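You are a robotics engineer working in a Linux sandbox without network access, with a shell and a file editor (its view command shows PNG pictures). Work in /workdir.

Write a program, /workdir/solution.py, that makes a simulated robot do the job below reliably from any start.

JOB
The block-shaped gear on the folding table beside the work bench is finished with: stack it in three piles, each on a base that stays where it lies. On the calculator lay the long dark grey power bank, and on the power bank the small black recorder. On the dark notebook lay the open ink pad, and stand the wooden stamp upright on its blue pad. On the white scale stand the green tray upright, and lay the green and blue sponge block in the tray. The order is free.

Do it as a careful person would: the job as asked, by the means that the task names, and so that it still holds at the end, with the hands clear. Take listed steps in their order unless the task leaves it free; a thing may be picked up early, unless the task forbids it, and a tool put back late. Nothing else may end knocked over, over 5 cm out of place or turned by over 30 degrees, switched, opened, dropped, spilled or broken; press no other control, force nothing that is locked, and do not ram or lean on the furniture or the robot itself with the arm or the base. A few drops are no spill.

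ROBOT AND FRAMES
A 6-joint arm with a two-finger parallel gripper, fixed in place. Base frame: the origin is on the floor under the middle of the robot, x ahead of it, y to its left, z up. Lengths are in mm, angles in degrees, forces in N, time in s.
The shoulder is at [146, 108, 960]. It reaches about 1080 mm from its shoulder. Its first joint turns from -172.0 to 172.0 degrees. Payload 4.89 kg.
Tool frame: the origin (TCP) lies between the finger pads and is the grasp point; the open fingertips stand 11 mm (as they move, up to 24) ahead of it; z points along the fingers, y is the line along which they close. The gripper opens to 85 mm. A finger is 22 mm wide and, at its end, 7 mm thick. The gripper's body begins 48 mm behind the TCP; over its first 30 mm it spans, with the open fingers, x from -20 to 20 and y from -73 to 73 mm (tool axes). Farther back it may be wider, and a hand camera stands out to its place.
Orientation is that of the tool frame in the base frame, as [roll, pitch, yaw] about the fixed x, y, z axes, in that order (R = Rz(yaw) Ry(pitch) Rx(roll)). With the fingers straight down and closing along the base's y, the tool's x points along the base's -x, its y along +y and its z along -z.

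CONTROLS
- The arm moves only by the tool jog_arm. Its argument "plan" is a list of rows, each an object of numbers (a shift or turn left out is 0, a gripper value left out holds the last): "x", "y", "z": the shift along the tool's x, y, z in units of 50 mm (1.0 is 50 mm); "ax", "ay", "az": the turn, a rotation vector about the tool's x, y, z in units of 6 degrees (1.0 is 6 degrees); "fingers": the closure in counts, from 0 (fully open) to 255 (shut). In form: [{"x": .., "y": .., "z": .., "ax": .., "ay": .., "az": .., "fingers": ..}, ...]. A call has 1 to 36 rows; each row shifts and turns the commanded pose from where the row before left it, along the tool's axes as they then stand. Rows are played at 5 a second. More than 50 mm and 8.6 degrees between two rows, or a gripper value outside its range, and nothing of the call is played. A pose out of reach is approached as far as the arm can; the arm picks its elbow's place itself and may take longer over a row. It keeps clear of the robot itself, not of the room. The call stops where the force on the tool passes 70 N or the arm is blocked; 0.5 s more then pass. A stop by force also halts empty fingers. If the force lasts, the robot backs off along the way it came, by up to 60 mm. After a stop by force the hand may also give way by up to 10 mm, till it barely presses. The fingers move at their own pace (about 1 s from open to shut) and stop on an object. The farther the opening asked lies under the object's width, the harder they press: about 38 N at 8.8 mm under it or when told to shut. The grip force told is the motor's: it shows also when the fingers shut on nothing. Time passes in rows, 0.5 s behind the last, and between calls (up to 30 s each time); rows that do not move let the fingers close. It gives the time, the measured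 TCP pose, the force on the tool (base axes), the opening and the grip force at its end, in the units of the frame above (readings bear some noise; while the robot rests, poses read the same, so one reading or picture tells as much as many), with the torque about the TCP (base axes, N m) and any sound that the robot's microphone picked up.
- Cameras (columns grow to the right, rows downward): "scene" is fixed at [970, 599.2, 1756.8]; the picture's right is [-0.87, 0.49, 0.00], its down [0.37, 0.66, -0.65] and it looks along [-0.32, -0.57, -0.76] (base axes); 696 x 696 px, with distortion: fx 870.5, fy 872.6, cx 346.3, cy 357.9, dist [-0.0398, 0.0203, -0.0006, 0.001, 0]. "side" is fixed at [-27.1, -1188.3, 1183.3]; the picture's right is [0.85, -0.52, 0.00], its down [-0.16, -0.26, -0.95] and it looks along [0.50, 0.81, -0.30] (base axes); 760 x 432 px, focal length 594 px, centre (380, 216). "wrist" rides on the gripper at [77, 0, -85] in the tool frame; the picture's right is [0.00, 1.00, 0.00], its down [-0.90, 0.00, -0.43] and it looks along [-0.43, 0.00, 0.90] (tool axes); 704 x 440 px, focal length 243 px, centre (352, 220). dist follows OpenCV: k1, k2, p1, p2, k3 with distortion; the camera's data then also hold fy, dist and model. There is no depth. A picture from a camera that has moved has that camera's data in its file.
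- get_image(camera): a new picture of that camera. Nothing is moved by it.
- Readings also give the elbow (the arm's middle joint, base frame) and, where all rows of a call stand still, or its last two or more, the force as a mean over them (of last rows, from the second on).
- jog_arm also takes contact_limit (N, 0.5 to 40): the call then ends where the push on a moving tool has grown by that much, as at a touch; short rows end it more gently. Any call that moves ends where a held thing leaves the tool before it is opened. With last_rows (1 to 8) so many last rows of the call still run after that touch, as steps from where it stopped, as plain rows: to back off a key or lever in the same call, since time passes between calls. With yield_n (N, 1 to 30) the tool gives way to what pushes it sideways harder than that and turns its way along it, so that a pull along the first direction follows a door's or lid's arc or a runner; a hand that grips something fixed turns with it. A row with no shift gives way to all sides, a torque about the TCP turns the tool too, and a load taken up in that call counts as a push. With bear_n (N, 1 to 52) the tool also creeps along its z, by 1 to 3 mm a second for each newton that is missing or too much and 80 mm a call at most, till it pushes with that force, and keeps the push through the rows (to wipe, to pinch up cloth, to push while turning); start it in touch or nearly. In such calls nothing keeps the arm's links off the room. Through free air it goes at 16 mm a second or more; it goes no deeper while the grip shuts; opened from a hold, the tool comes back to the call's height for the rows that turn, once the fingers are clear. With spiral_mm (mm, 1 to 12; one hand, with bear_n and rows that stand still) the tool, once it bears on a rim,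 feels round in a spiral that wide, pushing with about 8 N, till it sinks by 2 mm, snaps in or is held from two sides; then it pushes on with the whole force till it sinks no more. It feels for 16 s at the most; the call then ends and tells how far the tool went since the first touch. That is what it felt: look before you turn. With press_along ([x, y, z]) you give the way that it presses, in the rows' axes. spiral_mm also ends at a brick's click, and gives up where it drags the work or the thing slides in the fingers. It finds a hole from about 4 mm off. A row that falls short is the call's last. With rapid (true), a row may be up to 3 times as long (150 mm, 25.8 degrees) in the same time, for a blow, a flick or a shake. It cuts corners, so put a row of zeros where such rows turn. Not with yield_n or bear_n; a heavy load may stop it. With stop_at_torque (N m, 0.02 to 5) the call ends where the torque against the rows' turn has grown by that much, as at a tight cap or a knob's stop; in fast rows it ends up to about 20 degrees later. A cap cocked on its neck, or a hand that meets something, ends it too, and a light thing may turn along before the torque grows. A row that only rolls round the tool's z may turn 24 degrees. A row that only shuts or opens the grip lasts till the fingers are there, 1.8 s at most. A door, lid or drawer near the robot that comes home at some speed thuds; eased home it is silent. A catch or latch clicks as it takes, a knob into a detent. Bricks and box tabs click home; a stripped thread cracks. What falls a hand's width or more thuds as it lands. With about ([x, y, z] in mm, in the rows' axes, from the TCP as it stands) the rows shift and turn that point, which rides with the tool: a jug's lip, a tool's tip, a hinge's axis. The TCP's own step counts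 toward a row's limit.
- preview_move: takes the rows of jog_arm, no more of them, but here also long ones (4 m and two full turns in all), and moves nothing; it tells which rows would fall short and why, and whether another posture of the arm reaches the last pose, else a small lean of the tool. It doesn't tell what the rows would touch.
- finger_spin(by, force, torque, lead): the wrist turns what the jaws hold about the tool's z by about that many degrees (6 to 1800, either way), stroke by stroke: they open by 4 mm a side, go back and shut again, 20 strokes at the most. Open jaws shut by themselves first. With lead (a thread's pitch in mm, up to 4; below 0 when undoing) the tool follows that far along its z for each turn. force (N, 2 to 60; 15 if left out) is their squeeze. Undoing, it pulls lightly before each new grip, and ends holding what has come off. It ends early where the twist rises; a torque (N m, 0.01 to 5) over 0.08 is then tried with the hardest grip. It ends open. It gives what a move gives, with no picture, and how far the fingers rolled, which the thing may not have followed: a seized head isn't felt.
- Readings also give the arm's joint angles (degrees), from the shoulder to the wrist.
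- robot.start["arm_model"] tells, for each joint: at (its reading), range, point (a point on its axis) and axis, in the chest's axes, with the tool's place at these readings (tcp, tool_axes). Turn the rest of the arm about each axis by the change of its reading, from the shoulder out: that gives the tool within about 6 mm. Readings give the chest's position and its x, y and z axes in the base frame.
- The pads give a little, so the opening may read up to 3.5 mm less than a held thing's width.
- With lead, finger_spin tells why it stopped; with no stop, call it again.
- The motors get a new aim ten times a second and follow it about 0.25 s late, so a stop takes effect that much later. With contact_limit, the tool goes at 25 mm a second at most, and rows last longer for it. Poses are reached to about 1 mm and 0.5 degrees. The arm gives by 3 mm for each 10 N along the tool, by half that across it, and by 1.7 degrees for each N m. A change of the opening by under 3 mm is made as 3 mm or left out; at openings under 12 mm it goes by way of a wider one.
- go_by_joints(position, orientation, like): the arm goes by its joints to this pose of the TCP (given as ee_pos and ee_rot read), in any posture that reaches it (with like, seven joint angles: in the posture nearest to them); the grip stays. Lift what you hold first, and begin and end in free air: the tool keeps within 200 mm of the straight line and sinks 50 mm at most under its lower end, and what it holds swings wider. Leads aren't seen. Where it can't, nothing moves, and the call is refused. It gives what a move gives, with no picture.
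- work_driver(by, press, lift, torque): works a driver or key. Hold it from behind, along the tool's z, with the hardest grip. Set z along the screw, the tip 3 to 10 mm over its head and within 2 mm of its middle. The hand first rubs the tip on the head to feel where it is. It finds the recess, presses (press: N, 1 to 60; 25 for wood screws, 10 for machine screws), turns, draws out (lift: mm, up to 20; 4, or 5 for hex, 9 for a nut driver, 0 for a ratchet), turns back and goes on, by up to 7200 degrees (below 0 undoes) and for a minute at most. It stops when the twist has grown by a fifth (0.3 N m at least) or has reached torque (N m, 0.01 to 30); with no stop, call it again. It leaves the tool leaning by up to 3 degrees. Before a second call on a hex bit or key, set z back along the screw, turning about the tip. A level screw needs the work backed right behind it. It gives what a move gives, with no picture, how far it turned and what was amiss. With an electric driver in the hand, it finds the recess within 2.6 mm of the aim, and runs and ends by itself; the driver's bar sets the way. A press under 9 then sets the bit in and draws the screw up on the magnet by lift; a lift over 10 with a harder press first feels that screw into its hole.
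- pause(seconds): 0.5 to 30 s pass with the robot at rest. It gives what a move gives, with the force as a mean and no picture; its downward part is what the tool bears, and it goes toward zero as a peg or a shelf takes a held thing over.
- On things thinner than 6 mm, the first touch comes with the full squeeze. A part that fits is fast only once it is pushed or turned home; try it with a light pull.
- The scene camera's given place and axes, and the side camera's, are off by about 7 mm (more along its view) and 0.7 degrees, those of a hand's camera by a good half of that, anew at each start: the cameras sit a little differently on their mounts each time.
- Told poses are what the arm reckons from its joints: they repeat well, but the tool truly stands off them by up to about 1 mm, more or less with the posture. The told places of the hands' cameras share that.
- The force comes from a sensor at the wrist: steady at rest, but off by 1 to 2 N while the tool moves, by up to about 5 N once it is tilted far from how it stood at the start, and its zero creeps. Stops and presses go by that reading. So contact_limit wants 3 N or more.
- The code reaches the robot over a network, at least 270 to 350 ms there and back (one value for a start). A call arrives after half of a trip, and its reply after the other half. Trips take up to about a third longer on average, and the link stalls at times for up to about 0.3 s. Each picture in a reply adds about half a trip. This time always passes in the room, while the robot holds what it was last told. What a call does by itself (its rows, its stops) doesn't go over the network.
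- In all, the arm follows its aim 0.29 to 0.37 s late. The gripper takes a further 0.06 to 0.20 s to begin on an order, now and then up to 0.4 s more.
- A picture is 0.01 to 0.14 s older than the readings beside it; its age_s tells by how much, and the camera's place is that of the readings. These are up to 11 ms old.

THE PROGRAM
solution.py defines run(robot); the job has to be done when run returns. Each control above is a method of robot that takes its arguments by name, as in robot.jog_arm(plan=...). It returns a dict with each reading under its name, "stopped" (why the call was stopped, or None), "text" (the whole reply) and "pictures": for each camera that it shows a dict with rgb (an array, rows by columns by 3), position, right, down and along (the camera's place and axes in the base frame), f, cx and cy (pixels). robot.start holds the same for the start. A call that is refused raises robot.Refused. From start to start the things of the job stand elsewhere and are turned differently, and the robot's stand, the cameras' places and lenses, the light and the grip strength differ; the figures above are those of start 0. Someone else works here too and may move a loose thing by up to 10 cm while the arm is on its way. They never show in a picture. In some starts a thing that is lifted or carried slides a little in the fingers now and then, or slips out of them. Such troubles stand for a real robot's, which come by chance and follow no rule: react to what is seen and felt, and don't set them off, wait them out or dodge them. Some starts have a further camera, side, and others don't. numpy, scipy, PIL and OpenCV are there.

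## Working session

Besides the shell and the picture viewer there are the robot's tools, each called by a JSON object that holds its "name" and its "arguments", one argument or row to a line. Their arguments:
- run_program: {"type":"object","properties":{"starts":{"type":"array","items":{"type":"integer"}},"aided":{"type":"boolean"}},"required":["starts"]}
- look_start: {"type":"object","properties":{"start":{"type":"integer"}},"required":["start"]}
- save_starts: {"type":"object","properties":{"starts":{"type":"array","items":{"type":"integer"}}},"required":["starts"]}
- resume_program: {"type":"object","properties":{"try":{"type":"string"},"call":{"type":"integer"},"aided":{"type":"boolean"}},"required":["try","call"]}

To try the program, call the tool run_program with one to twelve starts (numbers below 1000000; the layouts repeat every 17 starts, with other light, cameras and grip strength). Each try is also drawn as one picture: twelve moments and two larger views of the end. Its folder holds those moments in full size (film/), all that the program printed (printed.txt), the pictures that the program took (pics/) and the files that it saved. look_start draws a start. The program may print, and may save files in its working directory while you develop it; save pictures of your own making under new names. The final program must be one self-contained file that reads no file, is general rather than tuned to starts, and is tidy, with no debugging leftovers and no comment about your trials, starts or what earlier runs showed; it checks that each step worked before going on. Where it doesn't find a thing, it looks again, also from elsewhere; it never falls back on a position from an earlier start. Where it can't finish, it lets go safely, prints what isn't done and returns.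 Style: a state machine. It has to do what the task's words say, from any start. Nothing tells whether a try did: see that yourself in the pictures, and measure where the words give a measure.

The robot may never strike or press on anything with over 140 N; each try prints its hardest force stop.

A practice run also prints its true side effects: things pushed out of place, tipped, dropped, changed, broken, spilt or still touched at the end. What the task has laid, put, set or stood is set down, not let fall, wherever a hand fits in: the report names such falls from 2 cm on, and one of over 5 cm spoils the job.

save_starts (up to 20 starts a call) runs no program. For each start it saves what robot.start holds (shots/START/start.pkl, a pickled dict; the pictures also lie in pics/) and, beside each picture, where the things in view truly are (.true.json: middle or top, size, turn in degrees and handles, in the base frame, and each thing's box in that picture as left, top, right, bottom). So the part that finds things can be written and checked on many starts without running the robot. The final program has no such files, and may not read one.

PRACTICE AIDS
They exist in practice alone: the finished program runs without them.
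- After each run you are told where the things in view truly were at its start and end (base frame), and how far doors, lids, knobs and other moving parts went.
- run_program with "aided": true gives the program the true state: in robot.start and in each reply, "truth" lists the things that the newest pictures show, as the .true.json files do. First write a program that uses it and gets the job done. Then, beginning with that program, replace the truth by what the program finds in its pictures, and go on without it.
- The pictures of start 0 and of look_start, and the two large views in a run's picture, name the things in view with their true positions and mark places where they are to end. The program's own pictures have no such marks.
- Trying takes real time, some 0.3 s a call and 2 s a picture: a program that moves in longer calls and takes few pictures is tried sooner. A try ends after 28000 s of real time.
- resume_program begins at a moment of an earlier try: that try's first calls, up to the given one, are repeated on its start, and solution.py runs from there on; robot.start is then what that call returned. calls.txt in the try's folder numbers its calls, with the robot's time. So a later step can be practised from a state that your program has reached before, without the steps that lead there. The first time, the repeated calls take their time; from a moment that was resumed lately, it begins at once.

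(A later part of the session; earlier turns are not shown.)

```bash
cd /workdir; wc -l dev/p*.py; cat dev/p7_machine.py
```

```text
  111 dev/p1_geometry.py
  204 dev/p2_shapes.py
  266 dev/p3_vision.py
  204 dev/p4_world.py
   97 dev/p5_arm.py
  271 dev/p6_plan.py
  279 dev/p7_machine.py
 1432 total
# ---------------------------------------------------------------- the state machine

TABLE_TOP = 700.0
SURVEY_HEIGHTS = (300, 220, 260)
TRAVEL_STEP, CARRY_STEP, LIFT_STEP, REACH_STEP, TOUCH_STEP = 45, 24, 10, 3.5, 1.8
MAX_ATTEMPTS, MAX_SEARCHES, MAX_STATES = 10, 3, 600


class State(Enum):
    SURVEY = auto()
    CHOOSE = auto()
    LOCATE = auto()
    APPROACH = auto()
    REACH = auto()
    GRIP = auto()
    CARRY = auto()
    SET_DOWN = auto()
    RELEASE = auto()
    INSPECT = auto()
    FINISHED = auto()


class Job:
    """Each state is a method of the same name that returns the next state."""

    def __init__(self, robot):
        self.arm, pictures = Arm(robot), robot.start["pictures"]
        self.start_views = [View(pictures["scene"]), View(pictures["wrist"], tool=self.arm.tool)]
        self.room = Room(Table(self.start_views, TABLE_TOP))
        self.room.find(self.room.things["fan"], self.start_views, near=False)
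        self.planner = Planner(self.arm, self.room)
        self.mount, self.surveys, self.inspected = None, 0, False
        self.attempts, self.searches = Counter(), Counter()
        self.thing = self.step = self.hold = self.stance = None
        self.failed, self.in_hand = [], []

    # ------------------------------------------------------------ helpers

    def move(self, *poses, step, **options):
        """Moves the arm, and with it what it holds."""
        arrived = self.arm.move(*poses, step=step, **options)
        for thing, in_hand in zip(self.room.held, self.in_hand):
            thing.pose = self.arm.tool @ in_hand
        return arrived

    def travel(self, goal):
        """Takes the empty hand up, over the things and down to the goal."""
        path = self.planner.route(goal)
        if path[0][2, 3] > self.arm.tool[2, 3] + 10:
            self.move(path[0], step=CARRY_STEP)
        return self.move(*path, step=TRAVEL_STEP)

    def look(self, focus=None):
        view = View(self.arm.picture(), self.mount, self.arm.tool, self.arm.opening)
        self.room.update(view, focus)
        return view

    def clear_of_thing(self, tool):
        """This pose drawn back till the fingertips are above the thing."""
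        tips = apply(tool, corners_of(pad_shapes(self.stance.opening)))[:, 2].min()
        rise = max(self.thing.corners[:, 2].max() + 15 - tips, 0)
        return shifted(tool, way_out(tool) * rise / way_out(tool)[2])

    def goals(self):
        """Where the thing may go: onto its base or, without a step, onto the bare table."""
        return self.planner.seats(self.step) if self.step else self.planner.free_places(self.thing)

    def things_of(self, step):
        return self.room.things[step.thing], self.room.things[step.base]

    def is_done(self, step):
        thing, base = self.things_of(step)
        if thing.missing or base.missing:
            return False
        on_seat = inverse(base.pose @ step.seat) @ thing.pose
        return slack(step, on_seat) > 0 and tilt_of(on_seat) < 8 and abs(on_seat[2, 3]) < 7

    def begin(self, step):
        """Takes on the step, or first the clearing away of what lies in its way."""
        thing, base = self.things_of(step)
        earlier = STEPS[:STEPS.index(step)]
        along = [other.thing for other in earlier if other.base == step.thing]
        in_way = [rider for rider in self.room.riders(thing) + self.room.riders(base)
                  if rider is not thing and rider.name in GRIPS and rider.name not in along]
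        self.thing, self.step = thing, step
        if in_way:
            self.thing, self.step = max(in_way, key=lambda rider: rider.middle[2]), None
        self.attempts[step.thing] += 1
        self.inspected = False

    # ------------------------------------------------------------ states

    def survey(self):
        """Looks at the whole table from along its near edge and seeks all that is missing."""
        height, tools, pictures = SURVEY_HEIGHTS[self.surveys % len(SURVEY_HEIGHTS)], [], []
        self.surveys += 1
        self.arm.set_opening(FULL_OPENING)
        for _ in range(7):
            ahead = [station for station in self.planner.stations(height)
                     if all(length(place_of(station - tool)) > 130 for tool in tools)]
            if not ahead:
                break
            self.travel(min(ahead, key=lambda station: station[1, 3]))
            tools.append(self.arm.tool)
            pictures.append(self.arm.picture())
            mount = measure_mount(pictures, tools[0]) if self.surveys == 1 else self.mount
            views = [View(picture, mount, tool) for picture, tool in zip(pictures, tools)]
            self.mount = mount
            if self.surveys == 1:
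                self.room.table = Table(self.start_views + views, TABLE_TOP)
        if self.surveys == 1:
            self.room.table = Table(views, TABLE_TOP)
        for thing in self.room.things.values():
            if thing.missing or self.surveys == 1:
                self.room.find(thing, views, near=False)
        return State.CHOOSE

    def choose(self):
        """Picks the first step that isn't done, once all before it has been seen to be."""
        for thing in self.room.things.values():
            if thing.missing and self.searches[thing.name] < MAX_SEARCHES:
                self.thing = thing
                return State.LOCATE
        undone = []
        for step in STEPS:
            thing, base = self.things_of(step)
            if not (thing.missing or base.missing):
                for sought in (base, thing):
                    if sought.seen_from > CLOSE_LOOK:
                        self.thing = sought
                        return State.LOCATE
                if self.is_done(step):
                    continue
                ready = step.base not in undone and tilt_of(base.pose) < 8
                if ready and self.attempts[step.thing] < MAX_ATTEMPTS:
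                    self.begin(step)
                    return State.APPROACH
            undone.append(step.thing)
        return State.FINISHED if self.inspected else State.INSPECT

    def locate(self):
        """Looks at a thing from near by, and from more sides if it isn't where it was."""
        thing, views = self.thing, []
        for distance in (240, 270, 220) if thing.pose is not None else ():
            eyes = [view.eye for view in views]
            self.travel(self.planner.viewpoint(thing.middle, distance, eyes))
            self.arm.set_opening(FULL_OPENING)
            views.append(self.look(thing))
            if len(views) == 1 and not thing.missing:
                break
            if self.room.find(thing, views, near=True) > CERTAIN and len(views) > 1:
                break
        if thing.missing:
            self.searches[thing.name] += 1
            return State.SURVEY
        return State.CHOOSE

    def approach(self):
        """Brings the open fingers above the thing and aims them by a picture from there."""
        for looks in range(4):
            plan = self.planner.taking(self.thing, self.goals(), self.failed)
            if plan is None and self.step:
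                self.step = None
                plan = self.planner.taking(self.thing, self.goals(), self.failed)
            if plan is None:
                self.thing.missing = True
                break
            self.hold, self.stance = plan
            above = self.clear_of_thing(self.stance.tool)
            miss = inverse(self.arm.tool) @ above
            if looks and length(place_of(miss)) < 18 and length(turn_of(miss)) < 18:
                self.arm.set_opening(self.stance.opening)
                return State.REACH if self.move(above, step=LIFT_STEP) else State.CHOOSE
            if not (self.travel(above) and self.move(above, step=CARRY_STEP / 2, contact_limit=8)):
                self.thing.missing = True
                break
            self.look(self.thing)
            if self.thing.missing:
                break
        return State.CHOOSE

    def reach(self):
        """Lowers the fingers round the thing and makes sure that it is still there."""
        self.move(self.stance.tool, step=REACH_STEP, contact_limit=6)
        if length(place_of(self.arm.tool - self.stance.tool)) < 4.5:
            self.look(self.thing)
            miss = inverse(self.arm.tool) @ self.thing.pose @ self.hold.pose
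            if not self.thing.missing and length(place_of(miss)) < 7:
                return State.GRIP
        self.failed.append(self.stance.tool)
        return State.RELEASE

    def grip(self):
        """Closes the fingers and checks by their opening what they hold."""
        grip, thing = self.hold.grip, self.thing
        self.arm.set_opening(grip.squeeze)
        if not self.arm.holding or abs(self.arm.opening - grip.width) > 5.5:
            self.failed.append(self.stance.tool)
            return State.RELEASE
        self.room.held = [thing] + self.room.riders(thing)
        self.in_hand = [inverse(thing.pose @ self.hold.pose) @ held.pose for held in self.room.held]
        self.failed = []
        return State.CARRY

    def carry(self):
        """Carries the thing low to above its goal, with a look at the base on the way."""
        for leg in range(5):
            terrains = self.planner.surroundings()
            _, stance = self.planner.putting(self.hold, self.arm.tool, self.goals(), terrains)
            if stance is None or self.step and self.things_of(self.step)[1].missing:
                if self.step is None:
                    break
                self.step = None
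                continue
            self.stance = stance
            miss = inverse(self.arm.tool) @ stance.tool
            if leg and length(place_of(self.arm.tool - stance.tool)[:2]) < 2.5:
                if length(turn_of(miss)) < 3:
                    break
            path = self.planner.route(stance.tool)
            if leg == 0:
                self.move(path[0], step=LIFT_STEP)
            if self.arm.holding:
                self.move(*(path[:-12] if len(path) > 24 else path), step=CARRY_STEP)
            if not self.arm.holding:
                return State.RELEASE
            self.look()
        return State.SET_DOWN

    def set_down(self):
        """Lowers the thing till it is felt to stand."""
        depth = self.thing.corners[:, 2].min() - self.room.table.top + 5
        self.move(shifted(self.arm.tool, -depth * UP), step=TOUCH_STEP, contact_limit=4)
        return State.RELEASE

    def release(self):
        """Opens the fingers and draws them away; what they held has to be seen again."""
        in_doubt = not (self.room.held and self.arm.holding)
        self.arm.set_opening(self.stance.opening)
        while self.room.held:
            thing = self.room.held[0]
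            thing.pose = self.room.terrain().settle(thing.parts, thing.pose)
            thing.seen_from = np.inf
            self.room.held.remove(thing)
        self.thing.missing = in_doubt
        self.move(self.clear_of_thing(self.arm.tool), step=LIFT_STEP)
        return State.CHOOSE

    def inspect(self):
        """Has everything that was stacked looked at once more."""
        for step in STEPS:
            self.room.things[step.thing].seen_from = np.inf
        self.inspected = True
        return State.CHOOSE

    def finish(self):
        """Lets go of anything still held and takes the hand well clear."""
        if self.room.held:
            self.set_down()
            self.release()
        for station in self.planner.stations(SURVEY_HEIGHTS[0])[-2:-1]:
            self.travel(station)


def run(robot):
    job, state = Job(robot), State.SURVEY
    try:
        for _ in range(MAX_STATES):
            state = getattr(job, state.name.lower())()
            if state is State.FINISHED:
                break
    except robot.Refused as refusal:
        print("A move was refused:", refusal)
    job.finish()
    undone = [step for step in STEPS if not job.is_done(step)]
    for step in undone:
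        print(f"Not done: the {step.thing} is not in its place on the {step.base}.")
    if not undone:
        print("All three piles are stacked.")
```

```bash
cd /workdir; cat dev/p6_plan.py
```

```text
# ---------------------------------------------------------------- the job

# A grip closes along the thing's y, turned by one of the yaws. The pads hold at (out, height),
# depth behind their tips and slanted like the faces they hold. The tool may lean about the
# closing line, slide along the pads and be drawn back. squeeze is the opening asked to hold.
Grip = namedtuple("Grip", "yaws out height depth slant width squeeze openings leans slides backs")

GRIPS = {
    "power bank": [Grip([90], 0, 17, 11, 0, 78, 68, [85], [0, 15, 30], [0, 15], [0, 4, 8])],
    "recorder": [Grip([90], 0, 18, 11, 0, 60, 50, [76, 69], [0, 15, 30], [0, 15], [0, 4, 9])],
    "sponge": [Grip([90], 0, 20, 8, 0, 52, 46, [77, 69], [0, 15, 30], [0, 12], [0, 4, 7])],
    "ink pad": [Grip([0], -35.5, 11, 5, 0, 72.5, 62, [85, 81], [0], [0, 12, 24], [0])],
    "stamp": [Grip(range(0, 180, 30), 0, 55, 17, 0, 28, 18, [52, 40], [0, 20, 45, 60, 70], [0],
                   [0, 4, 8])],
    "tray": [Grip([0, 180], 51, 24, 11, -10, 3, 0, [26, 16], [0, 15], [0, 20], [0, 5]),
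             Grip([90, 270], 66, 24, 11, -10, 3, 0, [26, 16], [0, 15], [0, 15], [0, 5])],
}

# The thing goes onto the seat, a pose on its base, at one of the offsets, and is to lie
# within the area, given by its half sizes.
Step = namedtuple("Step", "thing base seat area offsets")

STEPS = [
    Step("power bank", "calculator", rigid((0, 0, 15.7), (3.1, 0, 0)), (55, 102), [(0, 0)]),
    Step("recorder", "power bank", rigid((0, -12, 28)), (44, 65), [(0, 0)]),
    Step("sponge", "tray", rigid((0, 0, 4)), (68, 53), [(0, 0)]),
    Step("ink pad", "notebook", rigid((2.5, 0, 12)), (85, 112),
         list(product((0, -14, 14), (0, -14, 14, -28, 28)))),
    Step("stamp", "ink pad", rigid((0, -36, 14)), (49, 30.5), [(0, 0), (-14, 0), (14, 0)]),
    Step("tray", "scale", rigid((0, 18, 18)), (88, 88), [(0, 0)]),
]


def slack(step, on_seat):
    """How far within the area the thing stays at this pose, given from the seat."""
    corners = apply(on_seat, corners_of(SHAPES[step.thing]))
    return (step.area - abs(corners[:, :2])).min()


# ---------------------------------------------------------------- planning

BLOCKED = 1e3

# A hold is the tool's pose in the thing's frame; a stance is where the fingers close or open.
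Hold = namedtuple("Hold", "grip pose")
Stance = namedtuple("Stance", "tool opening")


def cheapest(options, complete):
    """The best of (cost, option) pairs, once complete has added its (cost, result) to each."""
    best = BLOCKED, None
    for cost, option in sorted(options, key=lambda pair: pair[0]):
        if cost >= best[0]:
            break
        more, result = complete(option)
        if cost + more < best[0]:
            best = cost + more, result
    return best


def holds_of(name):
    """All ways to hold a thing, as (cost, hold) pairs."""
    def both_ways(values):
        return sorted({sign * value for value in values for sign in (1, -1)})

    for grip in GRIPS[name]:
        for yaw, lean, slide, back, flip in product(
                grip.yaws, both_ways(grip.leans), both_ways(grip.slides), grip.backs, (0, 180)):
            ahead = grip.depth - tip_reach(grip.width) - back
            pose = (rigid(turn=yaw * UP) @ rigid((slide, grip.out, grip.height), (grip.slant, 0, 0))
                    @ DOWN @ rigid(turn=(0, lean, 0)) @ rigid((0, 0, ahead), flip * UP))
            yield 0.5 * abs(slide) + 2 * back, Hold(grip, pose)


def way_out(tool):
    """The most upward direction in which the pads slide off what is between them."""
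    return unit(UP - tool[2, 1] * tool[:3, 1])


class Planner:
    """Chooses holds, viewpoints and routes that keep clear of the things and of the fan."""

    def __init__(self, arm, room):
        self.arm, self.room = arm, room

    def strain(self, tools):
        """The cost of these tool poses for the arm's reach, its joints and the fan's head."""
        posture = self.arm.posture(tools)
        cost = (30 * ramp(posture.reach, 760, 810) ** 2 + 12 * ramp(abs(posture.roll), 80, 160)
                + 30 * length(tools[..., :3, 2] + UP))
        low = posture.wrist[..., 2].min(-1) < self.room.table.top + 100
        blocked = (posture.reach > 810) | (abs(posture.roll) > 160) | (posture.bend > 0.95) | low
        head = self.room.fan_head()
        if head is not None:
            gap = np.minimum(length(posture.wrist - head).min(-1) - 45,
                             length(apply(tools, HAND_HULL) - head).min(-1)) - FAN_HEAD_RADIUS
            cost += 40 * ramp(gap, 50, 0) ** 2
            blocked |= gap < 0
        return cost + BLOCKED * blocked

    def effort(self, start, goals):
        """The cost of rolling the tool from one pose to others and of coming down to them."""
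        roll = abs(self.arm.posture(goals).roll - self.arm.posture(start).roll)
        return 0.03 * roll + np.maximum(self.strain(goals), self.strain(shifted(goals, 70 * UP)))

    def stance(self, tool, grip, terrains):
        """The best opening with which to close or open at this pose: (cost, stance)."""
        def crowding(opening):
            points = apply(tool, hand_points(opening, 12))
            return sum(cost for cost, terrain in terrains if terrain.gap(points) < 2)

        aside = self.room.table.margin(self.arm.posture(tool).wrist[1]) < -100
        if aside or abs(tool[2, 1]) > 0.7:
            return BLOCKED, None
        closed = crowding(grip.width)
        return cheapest([(4 * rank, opening) for rank, opening in enumerate(grip.openings)],
                        lambda opening: (max(closed, crowding(opening)), Stance(tool, opening)))

    def surroundings(self, *without):
        """The terrain at three margins, each with the cost of touching it."""
        terrain = self.room.terrain(*without)
        return [(BLOCKED, terrain), (25, terrain.widened(2)), (8, terrain.widened(6))]

    def seats(self, step):
        """Poses for the thing on its base, as (cost, pose) pairs."""
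        seat = self.room.things[step.base].pose @ step.seat
        goals = []
        for yaw, offset in product(range(0, 360, 15), step.offsets):
            on_seat = rigid((*offset, 0), yaw * UP)
            if slack(step, on_seat) > 5:
                askew = 15 * abs(np.sin(np.radians(2 * yaw)))
                goals.append((askew + 0.6 * length(offset) + max(0, 18 - slack(step, on_seat)),
                              seat @ on_seat))
        return goals

    def free_places(self, thing):
        """Poses for the thing on the bare table near where it is, as (cost, pose) pairs."""
        table, terrain = self.room.table, self.room.terrain(thing).widened(10)
        spots = table.grid(25.0).reshape(-1, 2)
        spots = spots[np.argsort(length(spots - thing.middle[:2]))[:500]]
        points, goals = cloud(thing.parts, 12), []
        for rank, turn in enumerate([(0, 0, 0)] + OTHER_RESTS.get(thing.name, [])[:1]):
            for yaw in range(0, 360, 20):
                lying = rigid(turn=yaw * UP) @ rigid(turn=turn)
                turned_points = apply(lying, points)
                covered = spots[:, None] + turned_points[:, :2]
                free = ((terrain.under(covered).max(1) <= table.top)
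                        & (table.margin(covered).min(1) > 20))
                z = table.top - turned_points[:, 2].min()
                goals += [(150 * rank + 0.1 * length(spot - thing.middle[:2]),
                           shifted(lying, (*spot, z))) for spot in spots[free][:24:4]]
        return goals

    def putting(self, hold, start, goals, terrains):
        """The best of the goals for a thing held so: (cost, stance)."""
        if not goals:
            return BLOCKED, None
        tools = np.array([pose for _, pose in goals]) @ hold.pose
        costs = [cost for cost, _ in goals] + self.effort(start, tools)
        return cheapest(zip(costs, tools), lambda tool: self.stance(tool, hold.grip, terrains))

    def taking(self, thing, goals, failed):
        """The best hold that also serves for one of the goals, with its stance, or None."""
        terrains = self.surroundings(thing)
        cleared = self.surroundings(thing, *self.room.riders(thing))
        costs, holds = zip(*holds_of(thing.name))
        tools = thing.pose @ np.array([hold.pose for hold in holds])
        costs = costs + self.effort(self.arm.tool, tools)
        for tool in failed:
            costs += 20 * (length(tools[:, :3] - tool[:3]).max(-1) < 6)

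        def complete(hold):
            cost, stance = self.stance(thing.pose @ hold.pose, hold.grip, terrains)
            if stance is not None:
                cost += self.putting(hold, stance.tool, goals, cleared)[0]
            return cost, (hold, stance)

        return cheapest(zip(costs, holds), complete)[1]

    def viewpoint(self, target, distance, earlier=()):
        """A tool pose that shows the target from that far, not from near earlier eyes."""
        ahead = CAMERA_ON_TOOL + distance * unit(np.array([-0.2, 0, 1]))
        tools = np.array([rigid(target, yaw * UP) @ DOWN @ rigid(turn=lean) @ rigid(-ahead)
                          for yaw in range(0, 360, 15)
                          for lean in product((0, -15, 15), (0, -15, 15, 30), [0])])
        eyes = apply(tools, [CAMERA_ON_TOOL])[:, 0]
        costs = self.effort(self.arm.tool, tools) + 60 * (1 - unit(eyes - target)[:, 2])
        for eye in earlier:
            costs += 40 * ramp(length(eyes - eye), 130, 30)
        return tools[costs.argmin()]

    def stations(self, height):
        """Tool poses along the table's near edge, from which all of it is seen."""
        table = self.room.table
        short, long = np.argsort(table.half)
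        inward = table.pose[:3, short] * np.sign(table.pose[:3, short] @ place_of(table.pose))
        middle = place_of(table.pose) + (120 - table.half[short]) * inward + height * UP
        yaw = np.degrees(np.arctan2(inward[1], inward[0]))
        tools = tool_poses([[*middle + along * table.pose[:3, long], yaw, 0, 0]
                            for along in np.linspace(-1, 1, 4) * (table.half[long] - 180)])
        return list(tools[self.strain(tools) < 30])

    def raised(self, coordinates, terrain):
        """The coordinates at a safe height: high for the empty hand, low for a load."""
        tools, top = tool_poses(coordinates), self.room.table.top
        hand = apply(tools, hand_points(round(self.arm.opening), 18))
        tips = hand[..., 2].min(-1)
        if self.room.held:
            load = apply(tools, self.load())
            bottom, gap = load[..., 2].min(-1), terrain.gap(load)
            clear_if_dropped = np.maximum(load[..., 2].max(-1) - tips + 4, 20) - gap
            rise = np.max([8 - terrain.gap(hand), 13 - gap,
                           np.minimum(clear_if_dropped, top + 44 - bottom)], 0)
        else:
            rise = np.max([25 - terrain.gap(hand), top + 95 - tips, 0 * tips], 0)
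        return coordinates + np.eye(6)[2] * rise[..., None]

    def load(self):
        """Points throughout the held thing, in the tool frame."""
        thing = self.room.held[0]
        return apply(inverse(self.arm.tool) @ thing.pose, cloud(thing.parts, 14))

    def route(self, goal):
        """Tool poses at a safe height, from above where the tool is to above the goal."""
        terrain = self.room.terrain().widened(8)
        ends = self.arm.coordinates(self.arm.tool), self.arm.coordinates(goal)
        change = ends[1] - ends[0]
        line = np.linspace(*ends, int(max(length(change[:2]) / 20, length(change[3:]) / 7)) + 2)
        bearing = np.arctan2(change[1], change[0])
        across = np.array([-np.sin(bearing), np.cos(bearing), 0, 0, 0, 0])
        offsets = np.arange(-32, 33) * 12.0
        tools = tool_poses(self.raised(line[:, None] + offsets[:, None] * across, terrain))
        costs = 1 + 0.3 * self.strain(tools)
        if self.room.held:
            costs += self.hazard(apply(tools, self.load()), terrain)
        chosen = offsets[cheapest_line(costs, offsets, length(change[:2]) / (len(line) - 1))]
        for _ in range(2):
            chosen[1:-1] = (chosen[:-2] + 2 * chosen[1:-1] + chosen[2:]) / 4
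        path = line + chosen[:, None] * across
        path = np.insert(path, range(1, len(path)), (path[:-1] + path[1:]) / 2, 0)
        path = self.raised(path, terrain)
        path[:, 2] = sliding_window_view(np.pad(path[:, 2], 1, "edge"), 3).max(1)
        return list(tool_poses(path))

    def hazard(self, points, terrain):
        """The cost of a load slipping out here: far, onto an edge, a button or the floor."""
        beneath, table = terrain.under(points), self.room.table
        cost = (0.3 * beneath.std(-1) + 12 * ramp(points[..., 2].min(-1) - table.top, 44, 70)
                + 40 * ramp(table.margin(points.mean(-2)), 55, -15) ** 2)
        for thing in self.room.others(*self.room.held):
            if thing.name in BUTTONS:
                button = apply(thing.pose, BUTTONS[thing.name])
                cost += 4 * (length(points[..., :2] - button[:2]).min(-1) < 20)
        return cost


def cheapest_line(costs, offsets, spacing):
    """The cheapest choice of an offset at each station, from the middle one to the middle one."""
    jumps = abs(offsets[:, None] - offsets)
    ways = np.where(jumps <= 36, np.hypot(max(spacing, 10), jumps), np.inf)
    totals, origins = np.where(offsets == 0, 0, np.inf), []
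    for before, after in zip(costs, costs[1:]):
        options = totals + ways * (before + after[:, None])
        totals = options.min(1)
        origins.append(options.argmin(1))
    line = [len(offsets) // 2]
    for origin in reversed(origins):
        line.append(origin[line[-1]])
    return line[::-1]
```

```bash
cd /workdir; cat dev/p4_world.py
```

```text
# ---------------------------------------------------------------- the room

CLEAR, CERTAIN, LIKELY, UNLIKELY = 0.7, 0.55, 0.36, 0.27
CLEARLY_BETTER = 0.16
CLOSE_LOOK = 330
FAN_HEAD_HEIGHT, FAN_HEAD_RADIUS = 265, 142

Finding = namedtuple("Finding", "support share pose")


def merit(finding):
    return finding.support * ramp(finding.share, 0.2, 0.5)


class Table:
    """The yellow table top: a rectangle that is found in pictures."""

    def __init__(self, views, top):
        cell = 5.0
        flat = grid((0, -1300), (1400, 1300), cell)
        sights = [Sight(view, view.blank) for view in views]
        yellow = (overhead(sights, flat, top, YELLOW) > 0.1).astype(np.uint8)
        yellow = cv2.morphologyEx(yellow, cv2.MORPH_OPEN, np.ones((3, 3)))
        _, patches = cv2.connectedComponents(cv2.dilate(yellow, np.ones((9, 9))))
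        nearness = yellow * ramp(length(flat), 1300, 700)
        patch = np.bincount(patches.ravel(), nearness.ravel()).argmax()
        middle, size, yaw = cv2.minAreaRect(flat[(patches == patch) & (yellow > 0)].astype("f4"))
        self.top, self.half = top, np.array(size) / 2
        self.pose = rigid((*middle, top), yaw * UP)
        self.parts = [solid(YELLOW, block(*np.outer(self.half, (-1, 1)), [0]))]

    def margin(self, points):
        """How far these points are within the table's edge."""
        local = (points[..., :2] - self.pose[:2, 3]) @ self.pose[:2, :2]
        return (self.half - abs(local)).min(-1)

    def grid(self, cell):
        corners = apply(self.pose, corners_of(self.parts))[:, :2]
        return grid(corners.min(0) - 100, corners.max(0) + 100, cell)


class Thing:
    """What is known of a thing: its last pose, from how near, and whether it is still there."""

    def __init__(self, name):
        self.name, self.parts = name, SHAPES[name]
        self.pose, self.seen_from, self.missing = None, np.inf, True

    @property
    def corners(self):
        return apply(self.pose, corners_of(self.parts))

    @property
    def middle(self):
        return (self.corners.min(0) + self.corners.max(0)) / 2

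    def carries(self, other):
        """Whether the other thing lies on this one."""
        footprint = cv2.convexHull(self.corners[:, :2].astype(np.float32))[:, 0]
        return (other.corners[:, 2].min() > self.corners[:, 2].min() + 2
                and inside(footprint, other.middle[:2]))


class Room:
    """The table and the things on it, as the pictures show them."""

    def __init__(self, table):
        self.table, self.held = table, []
        self.things = {name: Thing(name) for name in SHAPES}

    def others(self, *things):
        """All things with a known pose but these."""
        return [other for other in self.things.values()
                if other.pose is not None and other not in things]

    def riders(self, thing):
        if thing.pose is None:
            return []
        return [other for other in self.others(thing, *self.held) if thing.carries(other)]

    def terrain(self, *without):
        return Terrain.of(self.others(*without, *self.held), self.table.top)

    def fan_head(self):
        fan = self.things["fan"].pose
        return None if fan is None else place_of(fan) + FAN_HEAD_HEIGHT * UP

    def sights(self, thing, views, top):
        """The views with their backdrops for a thing whose top is at about that height."""
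        others = [other for other in self.others(thing) if not other.missing]
        others.sort(key=lambda other: other.corners[:, 2].max())
        sights = []
        for view in views:
            backdrop = view.blank.copy()
            view.paint(backdrop, self.table.parts, self.table.pose)
            for other in others:
                hides = other in self.held or other.corners[:, 2].max() > top + 5
                view.paint(backdrop, other.parts, other.pose, HIDDEN if hides else None)
            backdrop[view.blank == HIDDEN] = HIDDEN
            sights.append(Sight(view, backdrop))
        return sights

    def judge(self, thing, pose, views, freedom, spans):
        """Fits the thing to the views, beginning at this pose."""
        sights = self.sights(thing, views, apply(pose, corners_of(thing.parts))[:, 2].max())
        pose = fit(thing.parts, pose, sights, freedom, spans)
        return Finding(*support(thing.parts, pose, sights), pose)

    def polish(self, thing, finding, views, margin):
        """This finding, unless a fit that begins a little aside beats it by the margin."""
        if finding.support > CLEAR:
            return finding
        pose, swing = finding.pose, np.degrees(22 / length(corners_of(thing.parts)[:, :2]).max())
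        starts = [shifted(pose, by) for by in disc(9, 0)[::3]]
        starts += [turned(pose, share * swing * UP, place_of(pose)) for share in (-1, 1, 2)]
        rivals = [self.judge(thing, start, views, FLAT, NARROW) for start in starts]
        return max([finding] + rivals,
                   key=lambda one: one.support * one.share + margin * (one is finding))

    def note(self, thing, pose, views):
        """Takes the pose as the thing's; if it has moved, its riders have gone with it."""
        if thing.pose is not None and length(place_of(pose) - place_of(thing.pose)) > 12:
            for rider in self.riders(thing):
                rider.pose, rider.seen_from = pose @ inverse(thing.pose) @ rider.pose, np.inf
        thing.pose, thing.missing = pose, False
        thing.seen_from = min(length(view.eye - thing.middle) for view in views)

    def candidates(self, thing, views, near):
        """Rough poses for the thing, for each way up that it can lie."""
        flat = self.table.grid(4.0)
        allowed = self.table.margin(flat) > 0
        if near:
            allowed &= length(flat - thing.middle[:2]) < 150
        sights = self.sights(thing, views, np.inf)
        for turn in [(0, 0, 0)] + OTHER_RESTS.get(thing.name, []):
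            yield likely_poses(thing.parts, rigid(turn=turn), sights, flat, self.table.top, allowed)

    def search(self, thing, views, near):
        """The best finding of the thing near its last place or all over the table."""
        terrain = self.terrain(thing, *self.riders(thing))

        def at_rest(pose):
            for spans in (WIDE, NARROW):
                finding = self.judge(thing, terrain.settle(thing.parts, pose), views, FLAT, spans)
                pose = finding.pose
            return finding

        findings = [at_rest(thing.pose)] if near else []
        for poses in self.candidates(thing, views, near):
            findings += map(at_rest, poses)
            if max(map(merit, findings)) > CERTAIN:
                break
        findings.sort(key=merit, reverse=True)
        best = self.polish(thing, findings[0], views, 0)
        if near and len(views) > 1 and (best.support < CERTAIN or tilt_of(best.pose) > 5):
            for start in findings[:3]:
                leaning = self.judge(thing, start.pose, views, LOOSE, WIDE + NARROW)
                best = max(best, leaning._replace(support=leaning.support - 0.04), key=merit)
        return best

    def find(self, thing, views, near):
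        """Seeks the thing and notes where it is; tells how sure that is."""
        best = self.search(thing, views, near)
        thing.missing = True
        if merit(best) > LIKELY:
            self.note(thing, best.pose, views)
        return merit(best)

    def refit(self, thing, view):
        """The finding of the thing close to where it is thought to be."""
        finding = self.judge(thing, thing.pose, [view], FLAT, NARROW)
        rough = CLOSE_LOOK < thing.seen_from < np.inf
        return self.polish(thing, finding, [view], 0 if rough else CLEARLY_BETTER)

    def confirm(self, thing, view):
        """Checks that the thing is where it was, and follows it if it is seen to have moved."""
        finding = self.refit(thing, view)
        if finding.support < CERTAIN:
            rival = self.search(thing, [view], near=True)
            if merit(rival) > max(finding.support + CLEARLY_BETTER, LIKELY):
                finding = rival
        thing.missing = True
        if finding.support > UNLIKELY:
            self.note(thing, finding.pose, [view])

    def update(self, view, focus=None):
        """Confirms the thing in focus and checks each other thing that the view shows well."""
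        if focus and not focus.missing:
            self.confirm(focus, view)
        for thing in sorted(self.others(focus, *self.held), key=lambda thing: -thing.middle[2]):
            sightline = view.eye - thing.middle
            if thing.missing or length(sightline) > 420 or unit(sightline)[2] < 0.72:
                continue
            before = self.judge(thing, thing.pose, [view], FLAT, ())
            if before.share < 0.45:
                continue
            after = self.refit(thing, view)
            clearer = after.share > 0.7 and length(sightline) < thing.seen_from
            if after.support > LIKELY and (clearer or after.support > before.support + 0.25):
                self.note(thing, after.pose, [view])
            elif after.support < UNLIKELY and not self.riders(thing):
                thing.missing = True
```

```bash
cd /workdir; cat dev/p5_arm.py
```

```text
# ---------------------------------------------------------------- the arm

DOWN = rigid(turn=(0, 180, 0))
CAMERA_ON_TOOL = np.array([77.0, 0.0, -85.0])

Posture = namedtuple("Posture", "heading reach roll bend wrist")


def tool_poses(coordinates):
    """Tool poses from rows of x, y, z, yaw and the lean about x and y."""
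    rows = np.reshape(coordinates, (-1, 6))
    yaw = Rotation.from_rotvec(rows[:, 3:4] * UP, degrees=True)
    lean = Rotation.from_rotvec(np.c_[rows[:, 4:], np.zeros(len(rows))], degrees=True)
    poses = np.tile(np.eye(4), (len(rows), 1, 1))
    poses[:, :3, :3], poses[:, :3, 3] = (lean * yaw).as_matrix() @ DOWN[:3, :3], rows[:, :3]
    return poses.reshape(*np.shape(coordinates)[:-1], 4, 4)


def paced(poses, step):
    """Evenly spaced poses along a line of them, at most a step or 7 degrees apart."""
    places, turns = place_of(poses), Rotation.from_matrix(poses[:, :3, :3])
    angles = np.degrees((turns[1:] * turns[:-1].inv()).magnitude())
    spans = np.maximum(length(np.diff(places, axis=0)) / step, angles / 7) + 1e-6
    times = np.r_[0, np.cumsum(spans)]
    ticks = np.linspace(0, times[-1], int(times[-1]) + 2)[1:]
    return [rigid([np.interp(tick, times, values) for values in places.T], turn)
            for tick, turn in zip(ticks, Slerp(times, turns)(ticks).as_rotvec(degrees=True))]


class Arm:
    """Moves the robot and keeps its latest readings."""

    def __init__(self, robot):
        self.robot, self.reading = robot, robot.start
        self.shoulder = np.add(robot.start["chest position"], robot.start["arm_model"]["point"][0])

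    @property
    def tool(self):
        turn = Rotation.from_euler("xyz", self.reading["ee_rot"], degrees=True)
        return rigid(self.reading["ee_pos"], turn.as_rotvec(degrees=True))

    @property
    def opening(self):
        return min(self.reading["width"], FULL_OPENING)

    def posture(self, tools):
        """How the arm stands for these tool poses, with points along its wrist."""
        axis = tools[..., :3, 2]
        centre = place_of(tools) - 242 * axis
        out = centre - self.shoulder
        heading = (np.arctan2(out[..., 1], out[..., 0])
                   - np.arcsin(np.minimum(134 / length(out[..., :2]), 1)))
        left = np.stack([-np.sin(heading), np.cos(heading), 0 * heading], -1)
        link = unit(np.cross(left, axis))
        joint = centre + 100 * link
        roll = np.arctan2((link * tools[..., :3, 1]).sum(-1), (link * tools[..., :3, 0]).sum(-1))
        wrist = [centre + 60 * axis, centre, centre - 50 * axis]
        wrist += [joint - offset * left for offset in (0, 65, 127, 160)]
        return Posture(np.degrees(heading), length(joint - 134 * left - self.shoulder),
                       np.degrees(roll), abs((axis * left).sum(-1)), np.stack(wrist, -2))

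    def coordinates(self, tool):
        """The inverse of tool_poses, with the yaw that the last joint reaches."""
        sine = np.cross(-UP, tool[:3, 2])
        lean = unit(sine) * np.degrees(np.arctan2(length(sine), -tool[2, 2]))
        yaw = turn_of(rigid(turn=-lean) @ tool @ DOWN)[2]
        heading = self.posture(tool).heading
        return np.array([*place_of(tool), heading + wrap(yaw - heading), *lean[:2]])

    def move(self, *poses, step, **options):
        """Moves through these poses, a step a row; tells whether nothing stopped the arm."""
        poses, rows = paced(np.array([self.tool, *poses]), step), []
        for before, after in zip([self.tool, *poses], poses):
            change = inverse(before) @ after
            values = np.r_[place_of(change) / 50, turn_of(change) / 6].tolist()
            rows.append(dict(zip(("x", "y", "z", "ax", "ay", "az"), values)))
        for first in range(0, len(rows), 36):
            self.reading = self.robot.jog_arm(plan=rows[first:first + 36], **options)
            if self.reading["stopped"]:
                return False
        return True

    def set_opening(self, opening):
        if abs(opening - self.opening) > 0.8:
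            closure = round(255 * (1 - opening / FULL_OPENING))
            self.reading = self.robot.jog_arm(plan=[{"fingers": closure}])

    @property
    def holding(self):
        """Whether the fingers press on something that is between them."""
        return (self.reading["grasp_force"] > 1.5 and self.opening > 1.2
                and "left the tool" not in (self.reading["stopped"] or ""))

    def picture(self):
        return self.robot.get_image(camera="wrist")["pictures"]["wrist"]
```

```bash
cd /workdir; cat dev/p1_geometry.py dev/p2_shapes.py
```

```text
"""Stacks six things on three bases: the calculator, the notebook and the scale.

The hand camera is calibrated on the fingers, and the things are found by fitting their
shapes to its pictures. Grips and routes are planned on a height map of what was found.
Lengths are in mm, angles in degrees, forces in N. A pose is a 4 x 4 matrix, and a thing's
origin is the middle of its underside.
"""
from collections import Counter, namedtuple
from enum import Enum, auto
from functools import lru_cache
from itertools import product

import cv2
import numpy as np
from numpy.lib.stride_tricks import sliding_window_view
from scipy.optimize import linprog
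from scipy.spatial import ConvexHull
from scipy.spatial.transform import Rotation, Slerp


# ---------------------------------------------------------------- geometry

UP = np.array([0.0, 0.0, 1.0])


def rigid(at=(0, 0, 0), turn=(0, 0, 0)):
    """The pose with this position and this rotation vector."""
    pose = np.eye(4)
    pose[:3, :3] = Rotation.from_rotvec(turn, degrees=True).as_matrix()
    pose[:3, 3] = at
    return pose


def inverse(pose):
    return np.linalg.inv(pose)


def apply(pose, points):
    """The points moved by a pose, or by each pose of an array of them."""
    turned = np.asarray(points, float) @ np.swapaxes(pose[..., :3, :3], -1, -2)
    return turned + (pose[:3, 3] if pose.ndim == 2 else pose[..., None, :3, 3])


def shifted(pose, by):
    return rigid(by) @ pose


def turned(pose, turn, about):
    return rigid(about, turn) @ shifted(pose, -about)


def place_of(pose):
    return pose[..., :3, 3]


def turn_of(pose):
    return Rotation.from_matrix(pose[:3, :3]).as_rotvec(degrees=True)


def tilt_of(pose):
    return np.degrees(np.arccos(np.clip(pose[2, 2], -1, 1)))


def wrap(angle):
    return (angle + 180) % 360 - 180


def length(vectors):
    return np.linalg.norm(vectors, axis=-1)


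def unit(vectors):
    return vectors / (length(vectors)[..., None] + 1e-9)


def ramp(value, zero, one):
    return np.clip((value - zero) / (one - zero), 0, 1)


def grid(low, high, cell):
    """Points of a level grid that covers a box, as an array of rows by columns by 2."""
    x, y = (np.arange(np.floor(a / cell), np.ceil(b / cell) + 1) * cell for a, b in zip(low, high))
    return np.stack(np.meshgrid(x, y), -1)


def outline(half_x, half_y, radius, z, at=(0, 0), slope=0.0):
    """Points round a rectangle with rounded corners, at height z."""
    steps = 7 if radius > 8 else 4
    angle = np.radians(np.arange(4)[:, None] * 90 + np.linspace(0, 90, steps))
    corner = np.array([[1, 1], [-1, 1], [-1, -1], [1, -1]]) * [half_x - radius, half_y - radius]
    arcs = corner[:, None] + radius * np.stack([np.cos(angle), np.sin(angle)], -1)
    flat = arcs.reshape(-1, 2) + at
    return np.c_[flat, z + slope * flat[:, 1]]


def disc(radius, z, at=(0, 0)):
    angle = np.linspace(0, 2 * np.pi, 16 + int(radius / 3), endpoint=False)
    return np.c_[at[0] + radius * np.cos(angle), at[1] + radius * np.sin(angle), 0 * angle + z]


def block(x, y, z):
    return np.array(list(product(x, y, z)), float)


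def inside(polygon, points):
    """Which points lie within this convex, counter-clockwise polygon."""
    sides = np.roll(polygon, -1, 0) - polygon
    away = points[..., None, :] - polygon
    return (sides[:, 0] * away[..., 1] - sides[:, 1] * away[..., 0] >= 0).all(-1)


# ---------------------------------------------------------------- shapes

YELLOW, DARK, WHITE, GREEN, MOSS, BLUE, SLATE, RED, WOOD, HIDDEN = range(10)
SOLID, MARK, HOLLOW = range(3)
CELL = 2.0

Part = namedtuple("Part", "kind colour points")


def solid(colour, *outlines):
    """A convex body spanned by these outlines."""
    return Part(SOLID, colour, np.vstack(outlines))


def mark(colour, points):
    """A flat patch of another colour on a thing's top."""
    return Part(MARK, colour, points)


def hollow(colour, *outlines):
    """A recess in a thing's top."""
    return Part(HOLLOW, colour, np.vstack(outlines))


WEDGE = 0.054

SHAPES = {
    "fan": [
        solid(WHITE, disc(107, 2), disc(107, 10), disc(50, 30))],
    "scale": [
        solid(WHITE, outline(78, 104.5, 20, 0), outline(85, 110, 20, 15), outline(84, 109, 20, 18)),
        mark(DARK, disc(9, 19, (55, -86)))],
    "calculator": [
        solid(WHITE, outline(50, 72.5, 8, 0), outline(50, 72.5, 8, 14, slope=WEDGE),
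              outline(48, 71, 7, 15.7, slope=WEDGE)),
        mark(RED, outline(8.5, 6, 1, 18.5, (-34, 12.5), WEDGE)),
        mark(BLUE, outline(8.5, 6, 1, 18.5, (9.5, -54.5), WEDGE)),
        mark(DARK, outline(16.7, 3.6, 1, 15.7, (22, 62), WEDGE))],
    "tray": [
        solid(GREEN, outline(62, 47, 14, 0), outline(73, 58, 19, 33.5), outline(73, 58, 19, 35)),
        mark(GREEN, outline(73, 58, 19, 35)),
        hollow(MOSS, outline(61, 46, 12, 4), outline(66.5, 51.5, 14, 35))],
    "ink pad": [
        solid(DARK, outline(54, 35, 3, 0, (0, 36.5)), outline(54, 35, 3, 8.5, (0, 36.5))),
        solid(DARK, outline(54, 36, 3, 0, (0, -36)), outline(54, 36, 3, 16, (0, -36))),
        hollow(DARK, outline(51, 33, 2, 4, (0, 35)), outline(51, 33, 2, 9, (0, 35))),
        hollow(DARK, outline(51, 33, 2, 14, (0, -36)), outline(51, 33, 2, 17, (0, -36))),
        mark(BLUE, outline(49.5, 31, 1, 13.5, (0, -36)))],
    "notebook": [
        solid(DARK, outline(74.5, 105, 4, 0, (2.5, 0)), outline(74.5, 105, 4, 12, (2.5, 0)))],
    "power bank": [
        solid(DARK, outline(35.5, 79, 4, 0), outline(38.5, 82, 7, 4.5), outline(38.5, 82, 7, 23),
              outline(34, 77.5, 4, 28)),
        mark(WHITE, outline(5.8, 6.8, 1, 28, (8.3, 59)))],
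    "recorder": [
        solid(DARK, outline(27.5, 42.5, 3, 0), outline(29.5, 44.5, 4.5, 3),
              outline(29.5, 44.5, 4.5, 26), outline(27, 41, 3, 30)),
        mark(WHITE, outline(9.2, 17.2, 1, 30, (16, -24)))],
    "sponge": [
        solid(SLATE, outline(32, 47, 7, 0), outline(32, 47, 7, 24.5)),
        solid(MOSS, outline(32, 47, 7, 24.5), outline(32, 47, 7, 31))],
    "stamp": [
        solid(WOOD, outline(25.7, 12.4, 1, 0), outline(25.7, 12.4, 1, 16)),
        solid(WOOD, disc(6.3, 16), disc(6.3, 34)),
        solid(WOOD, disc(6.3, 34), disc(14.3, 55), disc(12, 65), disc(4, 68))],
}

BUTTONS = {"scale": (55, -86, 19), "power bank": (25, 59, 28)}

OTHER_RESTS = {
    "stamp": [(90, 0, 0), (0, 90, 0)],
    "sponge": [(180, 0, 0), (0, 90, 0)],
    "recorder": [(0, 90, 0)],
}


def corners_of(parts):
    return np.vstack([part.points for part in parts])


def cloud(parts, spacing):
    """Points throughout the shape, about that far apart."""
    share = np.linspace(0, 1, 7)[:, None, None, None]
    points = np.vstack([(share * part.points[:, None] + (1 - share) * part.points).reshape(-1, 3)
                        for part in parts])
    return points[np.unique(np.rint(points / spacing), return_index=True, axis=0)[1]]


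def relief(parts, pose):
    """Grid points that the shape covers, with its lowest and highest z: (xy, low, high)."""
    corners = apply(pose, corners_of(parts))[:, :2]
    flat = grid(corners.min(0), corners.max(0), CELL).reshape(-1, 2)
    low, high = np.full(len(flat), np.inf), np.full(len(flat), -np.inf)
    for part in parts:
        if part.kind == MARK:
            continue
        planes = ConvexHull(apply(pose, part.points)).equations
        rise = np.where(abs(planes[:, 2]) < 1e-6, 1e-6, planes[:, 2])
        z = -(flat @ planes[:, :2].T + planes[:, 3]) / rise
        enters, leaves = z[:, rise < 0].max(1), z[:, rise > 0].min(1)
        hit = enters < leaves
        if part.kind == SOLID:
            low[hit], high[hit] = np.minimum(low, enters)[hit], np.maximum(high, leaves)[hit]
        elif tilt_of(pose) < 45:
            high[hit] = np.minimum(high, enters)[hit]
    covered = low < high
    return flat[covered], low[covered], high[covered]


class Terrain:
    """A height map of the table and of the things on it."""

    EXTENT = 1400

    def __init__(self, heights):
        self.heights = heights

    @classmethod
    def of(cls, things, table_top):
        terrain = cls(np.full((int(2 * cls.EXTENT / CELL),) * 2, table_top, np.float32))
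        for thing in things:
            flat, _, high = relief(thing.parts, thing.pose)
            np.maximum.at(terrain.heights, terrain.cells(flat), high)
        return terrain

    def cells(self, points):
        index = np.rint((points[..., :2] + self.EXTENT) / CELL).astype(int)
        index = np.clip(index, 0, len(self.heights) - 1)
        return index[..., 0], index[..., 1]

    def under(self, points):
        return self.heights[self.cells(points)]

    def gap(self, points):
        """How far the lowest-lying of these points is above the terrain."""
        return (points[..., 2] - self.under(points)).min(-1)

    def widened(self, margin):
        size = 2 * int(margin / CELL) + 1
        brush = cv2.getStructuringElement(cv2.MORPH_ELLIPSE, (size, size))
        return Terrain(cv2.dilate(self.heights, brush))

    def settle(self, parts, pose):
        """The pose in which the shape comes to rest when it is let down from this one."""
        flat, low, high = relief(parts, pose)
        middle = np.average(np.c_[flat, low], 0, weights=high - low)
        away = flat - middle[:2]
        lack = self.under(middle[:2] + 0.9 * away) - low
        some = slice(None, None, 1 + len(flat) // 700)
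        plane = linprog([1, 0, 0], -np.c_[np.ones(len(flat)), away][some], -lack[some],
                        bounds=[(None, None), (-1, 1), (-1, 1)]).x
        turn = np.degrees(np.arctan([plane[2], -plane[1], 0]))
        return shifted(turned(pose, turn, middle), plane[0] * UP)


# ---------------------------------------------------------------- the hand

FULL_OPENING = 85.1


def tip_reach(opening):
    """How far the fingertips stand ahead of the TCP at this opening."""
    return np.sqrt(57.15 ** 2 - (opening / 2 - 5.3) ** 2) - 32.4


def pad_shapes(opening):
    """The two finger pads in the tool frame."""
    plate = outline(11, 18.75, 3.5, 0, (0, tip_reach(opening) - 18.75))[:, [0, 2, 1]]
    return [solid(DARK, *(plate + (0, side * (opening / 2 + y), 0) for y in (0, 7)))
            for side in (-1, 1)]


def linkage_shapes(opening):
    """The palm and the links behind the pads."""
    inner, tip = opening / 2, tip_reach(opening)
    parts = [solid(DARK, block((-15, 15), (-15, 15), [-50]), block((-15, 15), (-30, 30), [-75]))]
    for side in (-1, 1):
        def slab(half_x, y, z):
            return block((-half_x, half_x), side * np.array(y), z)
        parts += [solid(DARK, slab(8, [inner + 7], [tip - 8]),
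                        slab(8, [inner + 7, inner + 13], [tip - 16, tip - 45])),
                  solid(DARK, slab(20, [inner + 7, inner + 17], [tip - 42, tip - 50]),
                        slab(20, [5, 20], [-80])),
                  solid(DARK, slab(14, [inner + 10, inner + 34], [tip - 46]),
                        slab(14, [25, 70], [-90]))]
    return parts


HOUSINGS = [solid(DARK, block((40, 100), (-25, 25), (-110, -70))),
            solid(DARK, block((-57, -35), (-25, 25), (-118, -80))),
            solid(DARK, block((-40, 40), (-40, 40), (-190, -95)))]

HAND_HULL = corners_of(HOUSINGS + linkage_shapes(FULL_OPENING))


@lru_cache
def hand_points(opening, spacing):
    """Points all over the hand in the tool frame, densest at the fingers' ends."""
    pads, links = pad_shapes(opening), linkage_shapes(opening)
    fingers = cloud(pads + links, spacing / 4)
    return np.vstack([fingers[fingers[:, 2] > tip_reach(opening) - 20],
                      cloud(pads + links + HOUSINGS, spacing)])
```

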